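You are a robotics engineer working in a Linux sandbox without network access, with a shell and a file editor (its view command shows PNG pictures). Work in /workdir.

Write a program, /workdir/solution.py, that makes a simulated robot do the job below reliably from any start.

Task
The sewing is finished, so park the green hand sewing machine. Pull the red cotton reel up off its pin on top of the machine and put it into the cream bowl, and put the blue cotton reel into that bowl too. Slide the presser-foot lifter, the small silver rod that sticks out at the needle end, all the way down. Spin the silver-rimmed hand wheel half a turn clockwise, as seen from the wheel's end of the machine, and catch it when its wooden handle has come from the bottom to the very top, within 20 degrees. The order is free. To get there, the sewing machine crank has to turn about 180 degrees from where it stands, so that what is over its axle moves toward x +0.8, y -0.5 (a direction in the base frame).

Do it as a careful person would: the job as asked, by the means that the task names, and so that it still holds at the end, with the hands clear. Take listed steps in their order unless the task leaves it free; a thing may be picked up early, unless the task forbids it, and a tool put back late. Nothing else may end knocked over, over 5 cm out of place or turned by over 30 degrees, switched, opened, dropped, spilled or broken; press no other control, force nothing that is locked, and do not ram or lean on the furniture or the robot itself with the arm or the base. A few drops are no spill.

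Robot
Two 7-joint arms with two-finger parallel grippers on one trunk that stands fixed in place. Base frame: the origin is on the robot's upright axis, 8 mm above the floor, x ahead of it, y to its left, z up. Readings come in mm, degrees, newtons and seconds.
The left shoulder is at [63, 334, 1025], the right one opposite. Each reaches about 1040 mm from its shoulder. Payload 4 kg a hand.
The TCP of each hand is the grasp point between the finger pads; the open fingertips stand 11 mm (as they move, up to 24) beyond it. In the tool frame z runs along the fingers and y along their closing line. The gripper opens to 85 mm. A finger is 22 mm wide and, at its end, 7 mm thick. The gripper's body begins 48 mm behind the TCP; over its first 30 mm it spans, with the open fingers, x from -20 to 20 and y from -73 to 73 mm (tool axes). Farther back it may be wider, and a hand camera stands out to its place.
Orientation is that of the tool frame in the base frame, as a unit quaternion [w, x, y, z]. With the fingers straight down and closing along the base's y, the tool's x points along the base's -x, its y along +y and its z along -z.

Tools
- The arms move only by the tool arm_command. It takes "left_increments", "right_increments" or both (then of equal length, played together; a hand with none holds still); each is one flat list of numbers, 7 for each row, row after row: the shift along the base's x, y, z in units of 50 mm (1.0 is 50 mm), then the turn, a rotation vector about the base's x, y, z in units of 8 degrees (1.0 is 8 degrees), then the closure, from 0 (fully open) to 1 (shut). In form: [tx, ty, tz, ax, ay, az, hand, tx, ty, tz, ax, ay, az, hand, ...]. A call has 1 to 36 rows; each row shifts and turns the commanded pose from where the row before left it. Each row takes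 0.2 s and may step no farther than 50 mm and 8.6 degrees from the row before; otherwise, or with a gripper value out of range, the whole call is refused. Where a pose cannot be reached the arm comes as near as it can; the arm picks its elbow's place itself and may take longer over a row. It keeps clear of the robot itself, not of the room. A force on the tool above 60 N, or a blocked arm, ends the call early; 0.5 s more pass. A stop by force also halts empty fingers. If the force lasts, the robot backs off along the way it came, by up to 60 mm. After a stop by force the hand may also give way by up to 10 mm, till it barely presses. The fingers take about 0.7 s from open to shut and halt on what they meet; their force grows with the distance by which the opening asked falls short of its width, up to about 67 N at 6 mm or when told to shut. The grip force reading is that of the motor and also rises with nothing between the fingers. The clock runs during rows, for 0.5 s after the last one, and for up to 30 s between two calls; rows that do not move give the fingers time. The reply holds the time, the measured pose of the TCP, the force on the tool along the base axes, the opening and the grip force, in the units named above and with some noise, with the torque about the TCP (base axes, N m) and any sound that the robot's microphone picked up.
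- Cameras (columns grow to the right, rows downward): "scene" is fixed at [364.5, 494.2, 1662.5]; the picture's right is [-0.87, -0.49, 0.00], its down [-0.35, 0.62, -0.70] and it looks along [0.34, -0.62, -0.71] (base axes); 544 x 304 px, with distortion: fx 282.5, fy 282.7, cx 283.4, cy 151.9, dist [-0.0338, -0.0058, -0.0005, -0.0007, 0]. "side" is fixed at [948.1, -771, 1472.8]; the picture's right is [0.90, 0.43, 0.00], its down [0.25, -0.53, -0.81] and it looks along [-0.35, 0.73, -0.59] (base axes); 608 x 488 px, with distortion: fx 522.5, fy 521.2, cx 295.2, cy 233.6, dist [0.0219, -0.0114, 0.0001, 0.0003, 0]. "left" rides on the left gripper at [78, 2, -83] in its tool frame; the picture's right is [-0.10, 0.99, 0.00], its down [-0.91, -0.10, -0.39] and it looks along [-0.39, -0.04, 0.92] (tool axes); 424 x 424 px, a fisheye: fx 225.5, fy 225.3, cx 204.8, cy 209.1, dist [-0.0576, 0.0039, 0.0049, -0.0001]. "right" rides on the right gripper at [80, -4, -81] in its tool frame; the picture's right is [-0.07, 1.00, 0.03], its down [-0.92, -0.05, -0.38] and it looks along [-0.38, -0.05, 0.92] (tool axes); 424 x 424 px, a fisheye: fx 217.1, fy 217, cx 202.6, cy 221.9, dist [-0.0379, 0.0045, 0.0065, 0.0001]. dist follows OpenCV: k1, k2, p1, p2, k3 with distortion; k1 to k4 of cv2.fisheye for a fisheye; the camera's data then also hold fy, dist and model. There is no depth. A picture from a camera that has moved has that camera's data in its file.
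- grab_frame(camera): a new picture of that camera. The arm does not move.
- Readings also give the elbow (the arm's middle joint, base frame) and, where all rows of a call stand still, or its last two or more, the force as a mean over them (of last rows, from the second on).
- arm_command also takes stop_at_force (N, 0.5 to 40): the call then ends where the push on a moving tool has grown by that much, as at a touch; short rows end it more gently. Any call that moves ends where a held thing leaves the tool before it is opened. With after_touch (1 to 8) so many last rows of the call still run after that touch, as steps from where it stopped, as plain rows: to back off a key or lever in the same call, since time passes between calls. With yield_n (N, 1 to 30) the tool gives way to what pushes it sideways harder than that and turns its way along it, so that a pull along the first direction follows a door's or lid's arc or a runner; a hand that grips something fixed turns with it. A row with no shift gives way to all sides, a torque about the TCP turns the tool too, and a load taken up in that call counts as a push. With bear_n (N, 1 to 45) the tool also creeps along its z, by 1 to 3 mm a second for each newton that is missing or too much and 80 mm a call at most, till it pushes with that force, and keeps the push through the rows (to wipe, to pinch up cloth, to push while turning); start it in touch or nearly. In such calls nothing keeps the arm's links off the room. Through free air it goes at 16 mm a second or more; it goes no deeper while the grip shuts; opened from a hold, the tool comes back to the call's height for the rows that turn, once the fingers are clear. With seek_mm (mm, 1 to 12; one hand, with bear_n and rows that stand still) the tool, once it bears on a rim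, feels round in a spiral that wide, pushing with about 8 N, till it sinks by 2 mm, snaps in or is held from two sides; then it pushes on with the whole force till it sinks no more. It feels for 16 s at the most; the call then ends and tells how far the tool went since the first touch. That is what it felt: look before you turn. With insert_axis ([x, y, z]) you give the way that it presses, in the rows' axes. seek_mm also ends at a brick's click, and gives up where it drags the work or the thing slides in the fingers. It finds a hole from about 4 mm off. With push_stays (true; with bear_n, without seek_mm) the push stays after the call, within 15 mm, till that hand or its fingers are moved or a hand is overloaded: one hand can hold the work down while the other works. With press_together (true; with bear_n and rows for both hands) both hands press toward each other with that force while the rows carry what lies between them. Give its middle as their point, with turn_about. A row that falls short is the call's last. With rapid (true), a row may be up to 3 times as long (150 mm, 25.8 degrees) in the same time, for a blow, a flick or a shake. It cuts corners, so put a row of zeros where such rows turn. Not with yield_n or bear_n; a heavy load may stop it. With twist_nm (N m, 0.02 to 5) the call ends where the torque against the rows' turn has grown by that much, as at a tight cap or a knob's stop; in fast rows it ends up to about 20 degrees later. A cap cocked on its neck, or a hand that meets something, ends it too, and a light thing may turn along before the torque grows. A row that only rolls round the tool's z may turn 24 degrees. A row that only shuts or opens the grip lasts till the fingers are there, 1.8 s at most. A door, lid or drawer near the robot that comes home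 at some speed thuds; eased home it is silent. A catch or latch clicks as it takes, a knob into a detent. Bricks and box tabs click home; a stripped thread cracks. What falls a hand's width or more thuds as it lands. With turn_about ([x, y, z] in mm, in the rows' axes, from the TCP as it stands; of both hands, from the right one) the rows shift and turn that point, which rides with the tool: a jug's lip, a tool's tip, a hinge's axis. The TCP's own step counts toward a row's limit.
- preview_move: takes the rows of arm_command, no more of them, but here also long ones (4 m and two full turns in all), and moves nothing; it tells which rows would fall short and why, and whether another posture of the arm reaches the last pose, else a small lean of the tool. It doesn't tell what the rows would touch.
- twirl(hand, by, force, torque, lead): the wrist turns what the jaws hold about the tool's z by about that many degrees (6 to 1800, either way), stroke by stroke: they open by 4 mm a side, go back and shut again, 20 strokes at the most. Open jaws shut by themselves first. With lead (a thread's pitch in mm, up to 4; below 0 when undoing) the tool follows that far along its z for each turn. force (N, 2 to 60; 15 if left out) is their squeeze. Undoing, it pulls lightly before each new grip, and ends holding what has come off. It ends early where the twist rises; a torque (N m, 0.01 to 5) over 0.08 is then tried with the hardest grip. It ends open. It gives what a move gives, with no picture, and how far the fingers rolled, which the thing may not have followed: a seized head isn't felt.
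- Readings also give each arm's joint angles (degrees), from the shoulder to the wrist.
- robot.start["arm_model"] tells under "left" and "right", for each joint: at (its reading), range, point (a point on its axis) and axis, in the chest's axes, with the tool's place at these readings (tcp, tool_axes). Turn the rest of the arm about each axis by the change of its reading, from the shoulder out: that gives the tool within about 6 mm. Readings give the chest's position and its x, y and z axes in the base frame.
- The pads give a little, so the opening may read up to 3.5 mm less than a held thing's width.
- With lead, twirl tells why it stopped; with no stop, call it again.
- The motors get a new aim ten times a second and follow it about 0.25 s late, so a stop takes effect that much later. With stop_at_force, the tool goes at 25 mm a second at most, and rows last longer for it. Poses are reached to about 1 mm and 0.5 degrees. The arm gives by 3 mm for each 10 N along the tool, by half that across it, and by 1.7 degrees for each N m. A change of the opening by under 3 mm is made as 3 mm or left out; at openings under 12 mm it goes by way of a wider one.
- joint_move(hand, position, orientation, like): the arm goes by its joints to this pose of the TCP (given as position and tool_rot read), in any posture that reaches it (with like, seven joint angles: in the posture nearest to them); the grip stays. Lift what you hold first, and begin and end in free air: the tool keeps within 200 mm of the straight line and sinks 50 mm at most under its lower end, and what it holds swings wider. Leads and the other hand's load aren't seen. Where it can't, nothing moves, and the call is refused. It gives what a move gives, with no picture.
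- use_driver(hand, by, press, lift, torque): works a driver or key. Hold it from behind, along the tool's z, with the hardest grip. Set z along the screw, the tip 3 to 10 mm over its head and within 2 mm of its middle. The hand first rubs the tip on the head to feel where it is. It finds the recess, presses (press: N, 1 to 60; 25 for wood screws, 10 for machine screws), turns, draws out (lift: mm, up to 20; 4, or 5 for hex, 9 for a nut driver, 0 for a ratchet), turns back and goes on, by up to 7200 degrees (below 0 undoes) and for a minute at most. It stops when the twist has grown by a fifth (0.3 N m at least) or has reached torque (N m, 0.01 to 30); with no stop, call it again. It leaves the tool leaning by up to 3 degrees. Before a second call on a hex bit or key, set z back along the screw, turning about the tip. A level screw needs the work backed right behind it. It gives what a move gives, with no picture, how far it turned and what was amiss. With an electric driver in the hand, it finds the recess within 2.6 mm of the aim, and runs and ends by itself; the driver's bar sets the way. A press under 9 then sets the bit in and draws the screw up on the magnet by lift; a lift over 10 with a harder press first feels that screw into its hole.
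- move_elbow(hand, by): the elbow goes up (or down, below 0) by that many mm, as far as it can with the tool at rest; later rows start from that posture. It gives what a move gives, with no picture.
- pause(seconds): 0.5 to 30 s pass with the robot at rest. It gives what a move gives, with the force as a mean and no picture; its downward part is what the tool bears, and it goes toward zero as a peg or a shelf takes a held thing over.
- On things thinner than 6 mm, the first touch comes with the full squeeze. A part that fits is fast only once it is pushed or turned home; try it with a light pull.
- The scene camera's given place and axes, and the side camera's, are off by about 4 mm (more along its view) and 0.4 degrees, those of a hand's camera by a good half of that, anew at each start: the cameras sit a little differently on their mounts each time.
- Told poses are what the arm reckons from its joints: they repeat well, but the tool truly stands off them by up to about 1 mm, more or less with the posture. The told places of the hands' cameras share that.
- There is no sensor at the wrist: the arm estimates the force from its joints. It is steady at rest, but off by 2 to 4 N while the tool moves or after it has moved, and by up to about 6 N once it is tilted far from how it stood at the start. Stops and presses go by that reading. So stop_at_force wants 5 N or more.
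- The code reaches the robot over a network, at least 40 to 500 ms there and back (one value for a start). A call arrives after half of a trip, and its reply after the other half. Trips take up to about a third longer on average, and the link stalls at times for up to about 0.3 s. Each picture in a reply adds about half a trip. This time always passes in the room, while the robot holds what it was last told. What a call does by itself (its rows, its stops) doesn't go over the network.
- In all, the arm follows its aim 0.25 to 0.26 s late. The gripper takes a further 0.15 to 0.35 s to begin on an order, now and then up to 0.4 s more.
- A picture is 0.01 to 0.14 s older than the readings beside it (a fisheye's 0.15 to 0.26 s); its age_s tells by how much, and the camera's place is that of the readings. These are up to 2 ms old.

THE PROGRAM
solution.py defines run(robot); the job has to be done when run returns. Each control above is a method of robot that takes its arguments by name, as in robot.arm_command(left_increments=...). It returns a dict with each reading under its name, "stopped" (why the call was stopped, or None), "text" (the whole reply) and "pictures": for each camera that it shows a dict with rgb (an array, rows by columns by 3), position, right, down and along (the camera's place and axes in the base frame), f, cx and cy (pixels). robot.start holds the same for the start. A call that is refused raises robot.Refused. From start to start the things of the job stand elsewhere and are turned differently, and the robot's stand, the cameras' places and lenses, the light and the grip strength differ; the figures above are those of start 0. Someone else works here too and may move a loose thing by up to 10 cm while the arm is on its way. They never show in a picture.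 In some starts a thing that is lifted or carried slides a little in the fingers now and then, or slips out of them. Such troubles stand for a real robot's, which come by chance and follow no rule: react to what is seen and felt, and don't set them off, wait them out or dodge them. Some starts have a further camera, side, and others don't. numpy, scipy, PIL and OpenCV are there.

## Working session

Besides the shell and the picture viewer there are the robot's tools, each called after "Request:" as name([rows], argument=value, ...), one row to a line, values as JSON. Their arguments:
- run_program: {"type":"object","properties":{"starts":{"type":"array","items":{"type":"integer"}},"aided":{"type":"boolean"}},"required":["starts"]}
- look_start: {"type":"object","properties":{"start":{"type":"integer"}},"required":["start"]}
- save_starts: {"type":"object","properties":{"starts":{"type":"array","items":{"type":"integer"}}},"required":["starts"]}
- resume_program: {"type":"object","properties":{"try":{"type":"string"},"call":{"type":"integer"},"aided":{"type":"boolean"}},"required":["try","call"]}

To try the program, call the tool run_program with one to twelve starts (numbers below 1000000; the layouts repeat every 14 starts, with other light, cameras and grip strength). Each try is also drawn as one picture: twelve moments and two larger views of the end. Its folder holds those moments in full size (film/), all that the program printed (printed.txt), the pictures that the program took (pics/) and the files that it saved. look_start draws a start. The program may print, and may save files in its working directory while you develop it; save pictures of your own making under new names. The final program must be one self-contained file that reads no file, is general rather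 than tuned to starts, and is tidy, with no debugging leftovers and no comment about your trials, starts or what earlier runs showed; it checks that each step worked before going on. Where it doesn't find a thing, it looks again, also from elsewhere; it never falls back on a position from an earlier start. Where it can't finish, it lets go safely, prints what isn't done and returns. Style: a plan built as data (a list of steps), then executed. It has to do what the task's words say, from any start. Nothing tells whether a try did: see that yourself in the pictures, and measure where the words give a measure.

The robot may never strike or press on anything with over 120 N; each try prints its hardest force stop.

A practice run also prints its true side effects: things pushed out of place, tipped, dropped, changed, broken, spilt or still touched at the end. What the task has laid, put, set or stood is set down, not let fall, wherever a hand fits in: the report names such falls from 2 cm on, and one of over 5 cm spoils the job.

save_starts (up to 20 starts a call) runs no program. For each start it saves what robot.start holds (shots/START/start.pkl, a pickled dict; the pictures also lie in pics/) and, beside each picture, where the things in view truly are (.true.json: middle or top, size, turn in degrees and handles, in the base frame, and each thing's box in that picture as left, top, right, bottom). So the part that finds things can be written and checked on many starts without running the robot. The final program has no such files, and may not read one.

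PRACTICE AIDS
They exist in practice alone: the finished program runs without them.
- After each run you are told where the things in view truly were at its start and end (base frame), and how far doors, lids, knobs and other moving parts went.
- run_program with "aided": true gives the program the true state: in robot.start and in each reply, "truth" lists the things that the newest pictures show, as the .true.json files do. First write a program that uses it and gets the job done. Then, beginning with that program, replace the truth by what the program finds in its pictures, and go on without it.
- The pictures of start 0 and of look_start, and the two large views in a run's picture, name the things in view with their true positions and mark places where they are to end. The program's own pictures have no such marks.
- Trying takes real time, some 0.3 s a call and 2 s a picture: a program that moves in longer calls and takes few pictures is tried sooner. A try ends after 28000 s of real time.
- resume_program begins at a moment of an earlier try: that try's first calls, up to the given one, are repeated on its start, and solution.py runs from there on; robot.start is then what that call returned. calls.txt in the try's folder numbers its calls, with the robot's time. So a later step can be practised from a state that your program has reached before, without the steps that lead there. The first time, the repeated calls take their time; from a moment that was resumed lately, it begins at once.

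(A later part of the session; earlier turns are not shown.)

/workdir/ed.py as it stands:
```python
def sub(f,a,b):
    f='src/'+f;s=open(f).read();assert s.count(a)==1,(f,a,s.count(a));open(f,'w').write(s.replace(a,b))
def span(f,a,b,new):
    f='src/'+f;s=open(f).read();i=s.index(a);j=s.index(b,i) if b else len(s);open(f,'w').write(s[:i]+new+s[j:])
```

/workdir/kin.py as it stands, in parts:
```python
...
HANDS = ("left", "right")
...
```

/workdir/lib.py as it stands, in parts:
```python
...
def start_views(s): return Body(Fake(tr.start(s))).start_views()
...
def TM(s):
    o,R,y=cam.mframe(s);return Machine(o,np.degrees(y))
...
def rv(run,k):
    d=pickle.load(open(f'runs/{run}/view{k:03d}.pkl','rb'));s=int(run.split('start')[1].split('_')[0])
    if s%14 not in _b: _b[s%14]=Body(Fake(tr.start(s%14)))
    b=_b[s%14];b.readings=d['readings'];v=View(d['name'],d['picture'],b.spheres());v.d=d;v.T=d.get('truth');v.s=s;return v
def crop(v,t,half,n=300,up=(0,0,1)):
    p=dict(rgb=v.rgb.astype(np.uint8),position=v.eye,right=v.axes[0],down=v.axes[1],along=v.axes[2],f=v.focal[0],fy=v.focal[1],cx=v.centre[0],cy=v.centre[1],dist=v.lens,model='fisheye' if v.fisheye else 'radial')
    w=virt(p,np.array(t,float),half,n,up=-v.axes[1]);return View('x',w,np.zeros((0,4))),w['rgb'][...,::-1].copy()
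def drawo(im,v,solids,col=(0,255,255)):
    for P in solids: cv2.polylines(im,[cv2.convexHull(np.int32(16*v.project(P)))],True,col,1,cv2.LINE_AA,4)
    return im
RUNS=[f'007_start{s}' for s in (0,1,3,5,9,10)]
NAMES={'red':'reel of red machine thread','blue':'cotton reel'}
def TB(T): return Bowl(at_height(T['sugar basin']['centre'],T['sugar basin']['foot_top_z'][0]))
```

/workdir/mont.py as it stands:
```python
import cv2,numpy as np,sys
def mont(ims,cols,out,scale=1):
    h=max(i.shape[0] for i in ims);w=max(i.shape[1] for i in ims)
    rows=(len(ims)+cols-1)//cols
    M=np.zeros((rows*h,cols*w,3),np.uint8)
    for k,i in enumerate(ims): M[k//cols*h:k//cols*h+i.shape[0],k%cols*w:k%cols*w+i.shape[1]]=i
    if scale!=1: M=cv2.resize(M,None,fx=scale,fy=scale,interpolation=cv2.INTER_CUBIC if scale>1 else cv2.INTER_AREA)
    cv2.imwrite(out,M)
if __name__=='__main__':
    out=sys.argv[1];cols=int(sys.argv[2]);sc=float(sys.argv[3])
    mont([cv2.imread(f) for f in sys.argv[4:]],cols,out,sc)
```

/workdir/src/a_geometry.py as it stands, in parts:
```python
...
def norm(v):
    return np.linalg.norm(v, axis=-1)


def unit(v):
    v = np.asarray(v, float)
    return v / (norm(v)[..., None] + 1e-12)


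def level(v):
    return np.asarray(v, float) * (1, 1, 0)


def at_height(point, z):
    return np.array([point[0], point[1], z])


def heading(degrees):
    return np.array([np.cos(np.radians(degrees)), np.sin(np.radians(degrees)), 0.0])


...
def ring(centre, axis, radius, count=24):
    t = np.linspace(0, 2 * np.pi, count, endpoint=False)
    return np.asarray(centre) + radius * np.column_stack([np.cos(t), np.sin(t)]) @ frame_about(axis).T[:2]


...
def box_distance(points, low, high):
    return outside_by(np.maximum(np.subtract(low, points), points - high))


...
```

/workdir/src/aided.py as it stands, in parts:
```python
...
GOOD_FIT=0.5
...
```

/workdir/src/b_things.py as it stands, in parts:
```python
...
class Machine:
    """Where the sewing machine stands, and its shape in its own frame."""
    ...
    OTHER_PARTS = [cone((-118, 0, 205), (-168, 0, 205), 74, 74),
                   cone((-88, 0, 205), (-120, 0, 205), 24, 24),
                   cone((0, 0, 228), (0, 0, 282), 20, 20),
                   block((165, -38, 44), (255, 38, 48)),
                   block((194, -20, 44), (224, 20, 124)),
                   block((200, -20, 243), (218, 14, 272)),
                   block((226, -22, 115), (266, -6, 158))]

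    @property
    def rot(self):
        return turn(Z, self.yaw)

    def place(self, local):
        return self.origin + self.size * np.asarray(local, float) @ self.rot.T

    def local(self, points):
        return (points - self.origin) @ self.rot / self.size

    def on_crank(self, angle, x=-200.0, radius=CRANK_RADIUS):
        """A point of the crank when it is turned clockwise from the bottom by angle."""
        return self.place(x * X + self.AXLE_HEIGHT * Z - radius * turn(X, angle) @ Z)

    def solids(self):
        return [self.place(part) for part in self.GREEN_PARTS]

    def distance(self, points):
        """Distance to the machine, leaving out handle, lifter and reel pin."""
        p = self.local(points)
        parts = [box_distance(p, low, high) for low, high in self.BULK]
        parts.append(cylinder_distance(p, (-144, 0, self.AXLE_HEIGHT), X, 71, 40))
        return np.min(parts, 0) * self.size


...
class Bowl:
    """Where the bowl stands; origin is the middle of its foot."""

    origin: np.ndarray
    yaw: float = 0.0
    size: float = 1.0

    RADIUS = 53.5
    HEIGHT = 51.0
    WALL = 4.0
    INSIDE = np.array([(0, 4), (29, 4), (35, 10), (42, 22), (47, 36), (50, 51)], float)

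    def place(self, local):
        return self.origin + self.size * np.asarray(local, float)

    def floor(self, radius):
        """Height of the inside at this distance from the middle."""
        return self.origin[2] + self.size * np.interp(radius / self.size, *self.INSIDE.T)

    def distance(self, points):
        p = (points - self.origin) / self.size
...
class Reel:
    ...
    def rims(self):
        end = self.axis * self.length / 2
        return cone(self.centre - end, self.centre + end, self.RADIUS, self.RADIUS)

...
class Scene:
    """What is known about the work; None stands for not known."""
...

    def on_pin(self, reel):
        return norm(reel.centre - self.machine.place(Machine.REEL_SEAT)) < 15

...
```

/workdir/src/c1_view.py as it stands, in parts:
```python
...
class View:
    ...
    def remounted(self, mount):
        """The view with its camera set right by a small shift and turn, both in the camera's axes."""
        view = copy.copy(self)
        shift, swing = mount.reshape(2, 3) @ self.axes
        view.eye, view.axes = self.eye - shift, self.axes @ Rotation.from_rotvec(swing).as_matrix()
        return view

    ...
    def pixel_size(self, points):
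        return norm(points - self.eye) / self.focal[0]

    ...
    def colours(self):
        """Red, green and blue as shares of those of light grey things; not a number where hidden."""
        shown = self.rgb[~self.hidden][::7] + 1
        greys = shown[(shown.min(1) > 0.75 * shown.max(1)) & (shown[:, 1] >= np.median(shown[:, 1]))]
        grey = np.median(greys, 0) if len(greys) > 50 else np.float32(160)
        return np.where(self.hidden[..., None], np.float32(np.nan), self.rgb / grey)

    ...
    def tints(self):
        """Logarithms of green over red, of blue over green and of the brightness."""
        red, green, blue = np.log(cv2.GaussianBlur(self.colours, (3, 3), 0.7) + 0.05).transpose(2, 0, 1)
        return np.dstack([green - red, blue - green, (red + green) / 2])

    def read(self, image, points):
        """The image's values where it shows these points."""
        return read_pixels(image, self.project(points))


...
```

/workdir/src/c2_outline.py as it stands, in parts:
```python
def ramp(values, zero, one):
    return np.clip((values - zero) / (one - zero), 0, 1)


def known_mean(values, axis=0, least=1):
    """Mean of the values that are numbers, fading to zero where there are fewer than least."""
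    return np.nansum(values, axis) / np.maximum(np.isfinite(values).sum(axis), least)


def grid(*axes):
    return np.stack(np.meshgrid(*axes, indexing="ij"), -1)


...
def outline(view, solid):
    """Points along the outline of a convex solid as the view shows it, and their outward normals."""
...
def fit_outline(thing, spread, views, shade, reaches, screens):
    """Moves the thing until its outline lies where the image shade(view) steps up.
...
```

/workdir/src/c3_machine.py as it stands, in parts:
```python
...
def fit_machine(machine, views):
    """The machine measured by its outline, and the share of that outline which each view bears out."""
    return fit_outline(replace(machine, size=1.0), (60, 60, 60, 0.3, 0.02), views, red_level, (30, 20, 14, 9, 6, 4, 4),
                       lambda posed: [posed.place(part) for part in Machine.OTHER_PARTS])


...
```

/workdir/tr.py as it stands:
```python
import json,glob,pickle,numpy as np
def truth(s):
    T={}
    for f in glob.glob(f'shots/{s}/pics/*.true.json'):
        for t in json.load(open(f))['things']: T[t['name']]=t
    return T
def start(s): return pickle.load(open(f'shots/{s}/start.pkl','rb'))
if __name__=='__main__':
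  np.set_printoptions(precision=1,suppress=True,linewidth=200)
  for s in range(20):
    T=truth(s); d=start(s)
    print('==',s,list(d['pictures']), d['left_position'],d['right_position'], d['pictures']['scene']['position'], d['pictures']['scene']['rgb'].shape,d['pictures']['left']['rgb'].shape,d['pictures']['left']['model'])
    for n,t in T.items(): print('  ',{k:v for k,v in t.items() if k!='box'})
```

View /workdir/v/a.png

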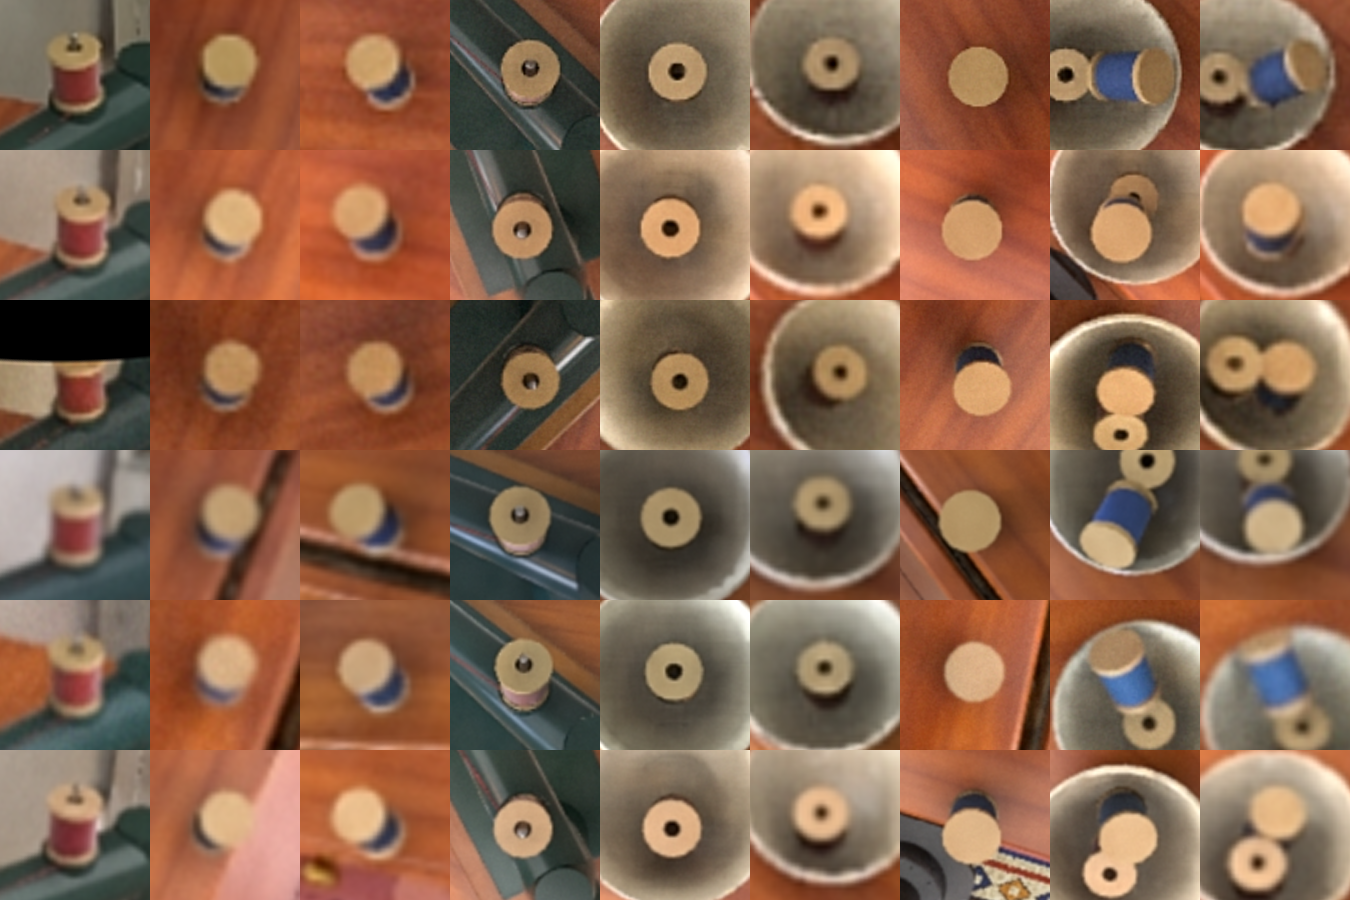

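```bash
cd /workdir; python3 - <<'E'
from ed import *
span('b_things.py','    def floor(self','    def distance(self, points):\n        p = (points - self.origin) / self.size','''    def solids(self):
        return [self.place(np.vstack([ring(z * Z, Z, radius) for radius, z in self.OUTSIDE]))]

''')
sub('b_things.py','''(47, 36), (50, 51)], float)
''','''(47, 36), (50, 51)], float)
    OUTSIDE = [(28, 0), (45, 22), (RADIUS, HEIGHT)]
''')
E
cat > src/c4_small.py <<'E'
# -------------------------------------------------------------- finding the bowl and the reels

SEARCH_RADIUS = 560.0


def disc(centre, radius, spacing):
    """Level grid points within radius of centre."""
    steps = np.arange(-(radius // spacing), radius // spacing + 1) * spacing
    offsets = grid(steps, steps, [0]).reshape(-1, 3)
    return centre + offsets[norm(offsets) <= radius]


def agreed(scores):
    """One score from those of several views: what the two that see it best agree on."""
    best = np.sort(scores, 0)[-2:]
    return np.sqrt(best[0] * best[-1])


def paleness(view):
    green, blue, light = view.tints.transpose(2, 0, 1)
    plain = ramp(abs(green - cv2.blur(np.nan_to_num(green), (3, 3))), 0.06, 0.03)
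    return ramp(abs(green + 0.04), 0.2, 0.1) * ramp(abs(blue + 0.12), 0.3, 0.18) * ramp(light, -1.3, -0.9)


def find_bowl(views, scene, near=None, within=SEARCH_RADIUS):
    """Looks for a pale disc on the desk and measures it by its outline."""
    places = disc(at_height(scene.middle if near is None else near, scene.desk), within, 5)
    rim = places[:, None] + Bowl.HEIGHT * Z
    scores = []
    for view in views:
        pale = paleness(view)
        inner, edge, beyond = (view.read(pale, rim + ring(0 * Z, Z, Bowl.RADIUS + gap, 16)) for gap in (-17, -8, 8))
        beyond = np.minimum(beyond, view.read(pale, places[:, None] + ring(0 * Z, Z, Bowl.RADIUS, 16)))
        scores.append(known_mean(np.minimum(inner, edge) * (1 - beyond), 1, least=7))
    score = agreed(scores)
    global DBG; DBG=[score.max(), score[norm(places-places[score.argmax()])>60].max(initial=0)]
    if score.max() < 0.4:
        return None
    fit = fit_outline(Bowl(places[score.argmax()]), (20, 20, 1.5, 0.001, 0.02), views,
                      lambda view: -view.colours[..., 2], (8, 5, 4, 4), lambda bowl: [])
    DBG+=list(fit.shares)
    return fit.thing if fit.shares.max() > GOOD_FIT else None


def woodiness(tints):
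    green, blue, light = np.moveaxis(tints, -1, 0)
    return ramp(abs(green + 0.14), 0.24, 0.1) * ramp(abs(blue + 0.28), 0.26, 0.12) * ramp(light, -1.4, -0.7)


def threadiness(tints, colour):
    green, blue, _ = np.moveaxis(tints, -1, 0)
    if colour == "blue":
        return ramp(blue, -0.05, 0.22) * ramp(green, -0.35, -0.05)
    return ramp(green, -0.2, -0.45) * ramp(blue - green / 2, 0.02, 0.22)


def reel_likeness(view, colour, centres, axes):
    """How well the view bears out each reel pose: wooden end, thread, and the hole of the red reel.

    Probes come in pairs, one just inside an edge and one just outside it.
    """
    radius, length = Reel.RADIUS, Reel.LENGTHS[colour]
    sight = unit(view.eye - centres)[:, None]
    facing = (axes[:, None] * sight).sum(-1, keepdims=True)
    axis, facing = np.where(facing < 0, -axes[:, None], axes[:, None]), abs(facing)
    aside = unit(np.cross(axis, sight + 1e-6))
    front, slant = np.cross(aside, axis), np.sqrt(np.clip(1 - facing ** 2, 0, 1))
    gap = np.maximum(2.5, 1.4 * view.pixel_size(centres))[:, None, None]
    end = centres[:, None] + axis * length / 2

    def probes(degrees):
        cos, sin = np.cos(np.radians(degrees))[:, None], np.sin(np.radians(degrees))[:, None]
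        return cos * front + sin * aside, unit(cos * np.cross(aside, sight) + (facing + 0.05) * sin * aside)

    def evidence(likeness, inside, outside):
        return likeness * ramp(norm((inside - view.read(view.tints, outside)) * (1, 1, 0.4)), 0.04, 0.2)

    spokes, normals = probes(np.arange(15, 360, 30))
    face = view.read(view.tints, end + (radius - np.minimum(gap / (facing + 0.01), 7)) * spokes)
    wood = evidence(woodiness(face), face, end + radius * spokes + gap * normals)
    hole = ramp(known_mean(face[..., 2], 1) - view.read(view.tints, end + 2 * spokes[:, ::3])[..., 2].min(1), 0.1, 0.35)
    wood = known_mean(wood, 1, least=9) * (1 - 0.7 * np.nan_to_num(abs(hole - (colour == "red")), nan=0.5))

    spokes, normals = probes(np.array([-90, -90, -40, 0, 40, 90, 90]))
    edge = end + radius * spokes - length * np.array([0.4, 0.75, 1, 1, 1, 0.75, 0.4])[:, None] * axis
    spokes = probes(np.array([-35, -35, -25, 0, 25, 35, 35]))[0]
    side = view.read(view.tints, end + radius * spokes - length * np.array([0.3, 0.5, 0.7, 0.7, 0.7, 0.5, 0.3])[:, None] * axis)
    thread = known_mean(evidence(threadiness(side, colour), side, edge + gap * normals), 1, least=5)

    end_shows, side_shows = ramp(facing, 0.2, 0.9).ravel(), ramp(slant, 0.3, 0.9).ravel()
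    return (end_shows * wood + side_shows * thread) / (end_shows + side_shows)


def reel_poses(colour, views, scene, near, within):
    """Poses in which the reel might rest: centres, axes, and whether each is free to lean."""
    length, machine = Reel.LENGTHS[colour], scene.machine
    lying = [heading(azimuth) for azimuth in range(0, 180, 20)]
    places = disc(at_height(near, scene.desk), within, 4)
    places[box_distance(machine.local(places + Z), *Machine.BASE) < 0, 2] += Machine.BED_HEIGHT
    if scene.bowl:
        places = places[norm(level(places - scene.bowl.origin)) > Bowl.RADIUS]

    def spots(places, likeness):
        scores = []
        for view in views:
            image = likeness(view.tints)
            inner, outer = (known_mean(view.read(image, places + ring(0 * Z, Z, r, 6)[:, None])) for r in (7, 30))
            scores.append(np.clip(inner - outer, 0, 1))
        return places[np.argsort(agreed(scores))[-700:]]

    groups = [(spots(places + length * Z, woodiness) - length / 2 * Z, [Z], False),
              (spots(places + Reel.RADIUS * Z, lambda tints: threadiness(tints, colour)), lying, False)]
    if colour == "red":
        groups.append((disc(machine.place(Machine.REEL_SEAT), 9, 3), [Z], False))
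    if scene.bowl:
        leaning = [unit(Z + 0.8 * heading(azimuth)) for azimuth in range(0, 360, 45)]
        groups += [(disc(scene.bowl.place(z * Z), 32, 4), [Z] + leaning + lying[::2], True) for z in (23, 44)]
    poses = np.array([(*centre, *axis, free) for centres, axes, free in groups for centre in centres for axis in axes])
    poses = poses[norm(level(poses[:, :3] - near)) <= within]
    return poses[:, :3], poses[:, 3:6], poses[:, 6:]


def find_reel(colour, views, scene, near=None, within=SEARCH_RADIUS):
    """Scores the poses that the reel might have and homes in on the best by shaking them."""
    centres, axes, free = reel_poses(colour, views, scene, scene.middle if near is None else near, within)
    chance = np.random.default_rng(0)
    for keep, shake in ((100, 2.0), (40, 1.5), (20, 1.0), (20, 1.0), (20, 0)):
        score = agreed([reel_likeness(view, colour, centres, axes) for view in views])
        best = np.argsort(-score)[:keep].repeat(30)
        noise = shake * chance.normal(size=(2, len(best), 3))
        noise[:, ::30] = 0
        free = free[best]
        centres = centres[best] + np.where(free, noise[0] * (1, 1, 2), level(noise[0]))
        axes = unit(axes[best] + np.cross(np.where(free, noise[1], noise[1] * Z), axes[best]) / 12)
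    together = norm(centres - centres[0]) < 8
    global DBG; DBG=score.max()
    return Reel(colour, centres[together].mean(0), axes[0]) if score.max() > 0.0 else None


E
python3 - <<'E'
from ed import *
sub('b_things.py','''    def on_pin(''','''    @property
    def middle(self):
        return self.machine.place((120, 80, 0))

    def on_pin(''')
E
cat >> lib.py <<'E'
def survey(r,ks=(1,2)):
    vs=[rv(r,k) for k in ks];s=vs[0].s;T=TM(s);f=fit_machine(T,vs+start_views(s));sc=Scene(f.thing)
    def get(k):
        v=rv(r,k)
        if v.d.get('held') and v.T: v.spheres=np.vstack([v.spheres,[*v.T[NAMES[v.d['held']]]['centre'],27]])
        return v.remounted(f.mounts[v.camera])
    return sc,get,[v.remounted(f.mounts[v.camera]) for v in start_views(s) if v.camera not in HANDS]
E
python3 - <<'E'
from lib import *
import lib
ims=[]
for r in RUNS:
    sc,get,fx=survey(r);out=[]
    for ks in ((1,2),(5,),(8,9),(13,),(16,17),()):
        vs=[get(k) for k in ks] or fx;t=time.time();T=TB(get((ks or (1,))[0]).T);b=find_bowl(vs,sc,*((T.origin+[30,20,0],150) if ks and ks[0]>2 else ()))
        print(r[4:],ks,'%.1fs'%(time.time()-t),np.int32(100*np.array(lib.DBG)),b and (b.origin-T.origin,round(b.size,3)))
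    for v in (get(2),get(4),get(13),fx[1]):
        w,im=crop(v,T.origin+25*Z,70,220);ims.append(drawo(im,w,T.solids()))
mont(ims,6,'v/a.png')
E
```

```text
start0 (1, 2) 0.4s [ 90  63 100  76] (array([ 0. , -1.4, -1.3]), np.float64(1.032))
start0 (5,) 0.0s [100  61 100] (array([-0.9, -0.6, -1.1]), np.float64(1.018))
start0 (8, 9) 0.1s [100  62 100 100] (array([-0.7, -0.9, -1.3]), np.float64(1.025))
start0 (13,) 0.0s [100  58  98] (array([ 0.1, -0.7, -1.1]), np.float64(1.02))
start0 (16, 17) 0.1s [ 93  60 100 100] (array([-0.1, -1.3, -1.4]), np.float64(1.029))
start0 () 0.5s [ 93  49 100  70] (array([-0.9,  0.8, -1.5]), np.float64(1.033))
start1 (1, 2) 0.4s [ 95  63 100  70] (array([-2.2, -0. ,  1.4]), np.float64(1.035))
start1 (5,) 0.0s [100  63 100] (array([0. , 0.2, 1.4]), np.float64(1.017))
start1 (8, 9) 0.1s [ 89  58  98 100] (array([1.2, 1. , 1.1]), np.float64(1.025))
start1 (13,) 0.0s [100  77 100] (array([0.7, 1.3, 1.5]), np.float64(1.021))
start1 (16, 17) 0.1s [ 93  57 100 100] (array([ 0.6, -0.1,  1.1]), np.float64(1.028))
start1 () 0.5s [92 57 68 95] (array([-3. , -0.7,  1.1]), np.float64(1.029))
start3 (1, 2) 0.4s [ 99  70 100  84] (array([ 1.2, -0.2, -2.1]), np.float64(1.034))
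start3 (5,) 0.0s [100  46 100] (array([-0.2, -1. , -1.9]), np.float64(1.019))
start3 (8, 9) 0.1s [100  39 100 100] (array([ 0.4, -0.9, -2.2]), np.float64(1.025))
start3 (13,) 0.1s [100  50 100] (array([ 1.9, -0.2, -1.8]), np.float64(1.022))
start3 (16, 17) 0.1s [ 90  54 100 100] (array([ 2. , -0.3, -2.4]), np.float64(1.033))
start3 () 0.4s [98 48 81 87] (array([ 2. , -1.1, -2.3]), np.float64(1.025))
start5 (1, 2) 0.4s [ 82  71 100  78] (array([-2.5, -1.1,  3.9]), np.float64(1.023))
start5 (5,) 0.0s [100  63 100] (array([-2.4,  0.3,  4.3]), np.float64(1.016))
start5 (8, 9) 0.1s [100  62 100 100] (array([-2.4,  0.2,  3.9]), np.float64(1.024))
start5 (13,) 0.0s [100  57 100] (array([-1.6,  1. ,  4.3]), np.float64(1.018))
start5 (16, 17) 0.1s [ 96  58 100 100] (array([-1. ,  0.6,  4. ]), np.float64(1.025))
start5 () 0.4s [ 96  44 100  90] (array([-3.6, -1.1,  4. ]), np.float64(1.028))
start9 (1, 2) 0.3s [ 96  71 100  90] (array([-0.4, -0.4,  2.8]), np.float64(1.036))
start9 (5,) 0.0s [ 85  62 100] (array([-0.8,  0.4,  2.7]), np.float64(1.011))
start9 (8, 9) 0.1s [ 98  65  85 100] (array([-0.6,  0.1,  2.2]), np.float64(1.022))
start9 (13,) 0.0s [100  54 100] (array([1.1, 0.4, 2.8]), np.float64(1.019))
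start9 (16, 17) 0.1s [ 94  56  96 100] (array([1.1, 0.4, 2.4]), np.float64(1.029))
start9 () 0.4s [ 97  52 100  78] (array([-1.4,  0.6,  2.5]), np.float64(1.024))
start10 (1, 2) 0.3s [100  69 100  98] (array([-0.8, -0.6,  0.8]), np.float64(1.037))
start10 (5,) 0.0s [100  56 100] (array([ 0.3, -0.4,  1.1]), np.float64(1.017))
start10 (8, 9) 0.1s [100  57 100 100] (array([-0.1, -1.4,  0.6]), np.float64(1.026))
start10 (13,) 0.0s [100  55 100] (array([ 1.7, -0.6,  1. ]), np.float64(1.014))
start10 (16, 17) 0.1s [ 90  56  98 100] (array([ 1.4, -0.9,  0.5]), np.float64(1.029))
start10 () 0.4s [100  48 100  91] (array([-1.5,  1.7,  0.7]), np.float64(1.025))
```

View /workdir/v/a.png

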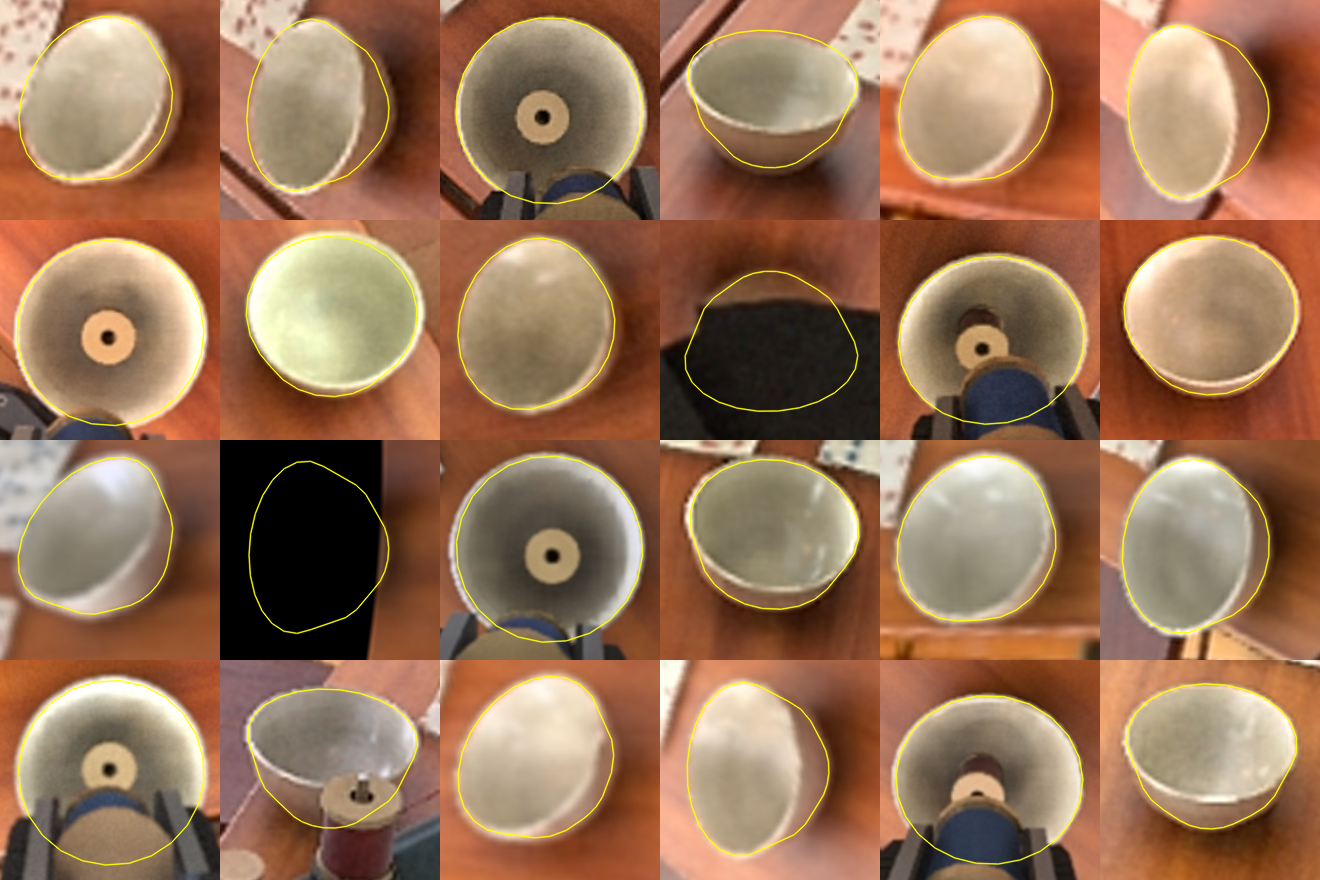

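```bash
cd /workdir; python3 - <<'E'
from ed import *
sub('b_things.py','''    OUTSIDE = [(28, 0), (45, 22), (RADIUS, HEIGHT)]
''','')
sub('b_things.py','np.vstack([ring(z * Z, Z, radius) for radius, z in self.OUTSIDE])','ring(self.HEIGHT * Z, Z, self.RADIUS, 48)')
sub('b_things.py','RADIUS = 53.5','RADIUS = 54.5')
span('c4_small.py','def paleness','def woodiness','''def paleness(view):
    green, blue, light = view.tints.transpose(2, 0, 1)
    return ramp(abs(green + 0.04), 0.2, 0.1) * ramp(abs(blue + 0.12), 0.3, 0.18) * ramp(light, -1.3, -0.9)


def find_bowl(views, scene, near=None, within=SEARCH_RADIUS):
    """Looks for a pale disc over the desk and measures it by its rim."""
    places = disc(at_height(scene.middle if near is None else near, scene.desk), within, 4)
    rings = [places[:, None] + ring(Bowl.HEIGHT * Z, Z, Bowl.RADIUS + gap, 16) for gap in (-14, -6, 7)]
    scores = []
    for view in views:
        inner, edge, beyond = view.read(paleness(view), np.array(rings))
        scores.append(known_mean(np.minimum(inner, edge) * (1 - beyond), 1, least=7))
    score = agreed(scores)
    global DBG; DBG=[]
    for _ in range(3):
        if score.max() < 0.4:
            break
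        best = places[score.argmax()]
        fit = fit_outline(Bowl(best), (20, 20, 1.5, 0.001, 0.02), views,
                          lambda view: -view.colours[..., 2], (8, 5, 4, 4), lambda bowl: [])
        DBG+=[score.max(),agreed(fit.shares)]
        if agreed(fit.shares) > 0.7 and abs(fit.thing.size - 1) < 0.12:
            if not DBGALL: return fit.thing
        score[norm(places - best) < 30] = 0
    return None


''')
E
echo "DBGALL=0" >> lib.py
python3 - <<'E'
from lib import *
import lib
lib.DBGALL=1;A=[]
for r in RUNS:
    sc,get,fx=survey(r)
    for ks in ((1,2),(5,),(8,9),(13,),(16,17),(),(1,),(10,)):
        vs=[get(k) for k in ks] or fx;find_bowl(vs,sc);A.append((lib.DBG+[0]*6)[:6])
A=np.int32(100*np.array(A)).reshape(6,-1,6);print('min true',A[...,:2].min(0).tolist(),'\nmax false',A[...,2:].max(0).tolist())
lib.DBGALL=0;ims=[]
for r in RUNS:
    sc,get,fx=survey(r);sc.bowl=find_bowl([get(1),get(2)],sc);line=r[4:]
    for c,ks,near in (('blue',(1,2),0),('red',(1,2),0),('blue',(),0),('red',(3,),1),('red',(8,9),1),('blue',(11,),1),('red',(13,),1),('red',(16,17),1),('blue',(16,17),1)):
        vs=[get(k) for k in ks] or fx;p=np.array(get((ks or (1,))[0]).T[NAMES[c]]['centre']);t=time.time()
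        R=find_reel(c,vs,sc,*((p+[20,10,0],130) if near else ()));line+=f' |{c[0]}{ks} {lib.DBG:.2f} {np.int32(np.round(R.centre-p))}'
        w,im=crop(vs[-1],p,45,150);ims.append(drawo(im,w,[R.rims()]))
    print(line)
mont(ims,9,'v/a.png')
E
```

```text
min true [[76, 86], [99, 100], [91, 91], [99, 100], [93, 97], [79, 88], [99, 100], [97, 100]] 
max false [[41, 58, 40, 46], [55, 73, 53, 47], [50, 41, 46, 38], [72, 62, 62, 91], [60, 59, 46, 37], [47, 53, 0, 0], [80, 70, 74, 63], [59, 52, 48, 65]]
start0 |b(1, 2) 0.96 [ 2 -1 -1] |r(1, 2) 0.95 [ 1 -3 -1] |b() 0.77 [ 0 -2 -1] |r(3,) 1.00 [ 0 -2 -1] |r(8, 9) 1.00 [0 1 2] |b(11,) 1.00 [-1 -1 -1] |r(13,) 1.00 [1 1 3] |r(16, 17) 1.00 [-2 -3  1] |b(16, 17) 1.00 [ -6   2 -30]
start1 |b(1, 2) 0.93 [1 1 1] |r(1, 2) 0.95 [-2 -1  1] |b() 0.73 [-2 -2  1] |r(3,) 1.00 [2 0 1] |r(8, 9) 1.00 [-1 -1  3] |b(11,) 1.00 [1 0 1] |r(13,) 1.00 [1 1 6] |r(16, 17) 0.61 [ 0 -4  1] |b(16, 17) 1.00 [-3 -3 -2]
start3 |b(1, 2) 0.97 [ 1 -1 -2] |r(1, 2) 0.83 [-456 -205 -241] |b() 0.74 [ 2 -1 -2] |r(3,) 1.00 [ 2  0 -3] |r(8, 9) 1.00 [-2  2 -3] |b(11,) 0.96 [-1 -2 -2] |r(13,) 0.51 [ 2 -3 20] |r(16, 17) 0.83 [-9 -6 -6] |b(16, 17) 0.91 [-4 -2 -8]
start5 |b(1, 2) 0.93 [-1  1  4] |r(1, 2) 0.83 [ 0 -1  3] |b() 0.52 [-210  252   -1] |r(3,) 1.00 [-1  1  3] |r(8, 9) 1.00 [0 1 9] |b(11,) 1.00 [-1  1  4] |r(13,) 1.00 [0 0 6] |r(16, 17) 1.00 [-1 -3 15] |b(16, 17) 1.00 [  4   4 -11]
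start9 |b(1, 2) 0.96 [ 2 -1  2] |r(1, 2) 0.87 [ 0 -1  1] |b() 0.67 [1 0 2] |r(3,) 0.92 [-1  0  1] |r(8, 9) 1.00 [2 1 5] |b(11,) 1.00 [ 2 -1  2] |r(13,) 0.32 [ 6  0 -2] |r(16, 17) 0.92 [-1  1  6] |b(16, 17) 0.99 [3 2 1]
start10 |b(1, 2) 0.87 [1 1 1] |r(1, 2) 0.90 [-2  1  0] |b() 0.85 [1 2 1] |r(3,) 1.00 [-1 -2  0] |r(8, 9) 0.98 [-4  4 -3] |b(11,) 0.97 [0 0 1] |r(13,) 0.72 [ -7 141  -6] |r(16, 17) 0.80 [  2 141  -6] |b(16, 17) 0.86 [-12  -3   3]
```

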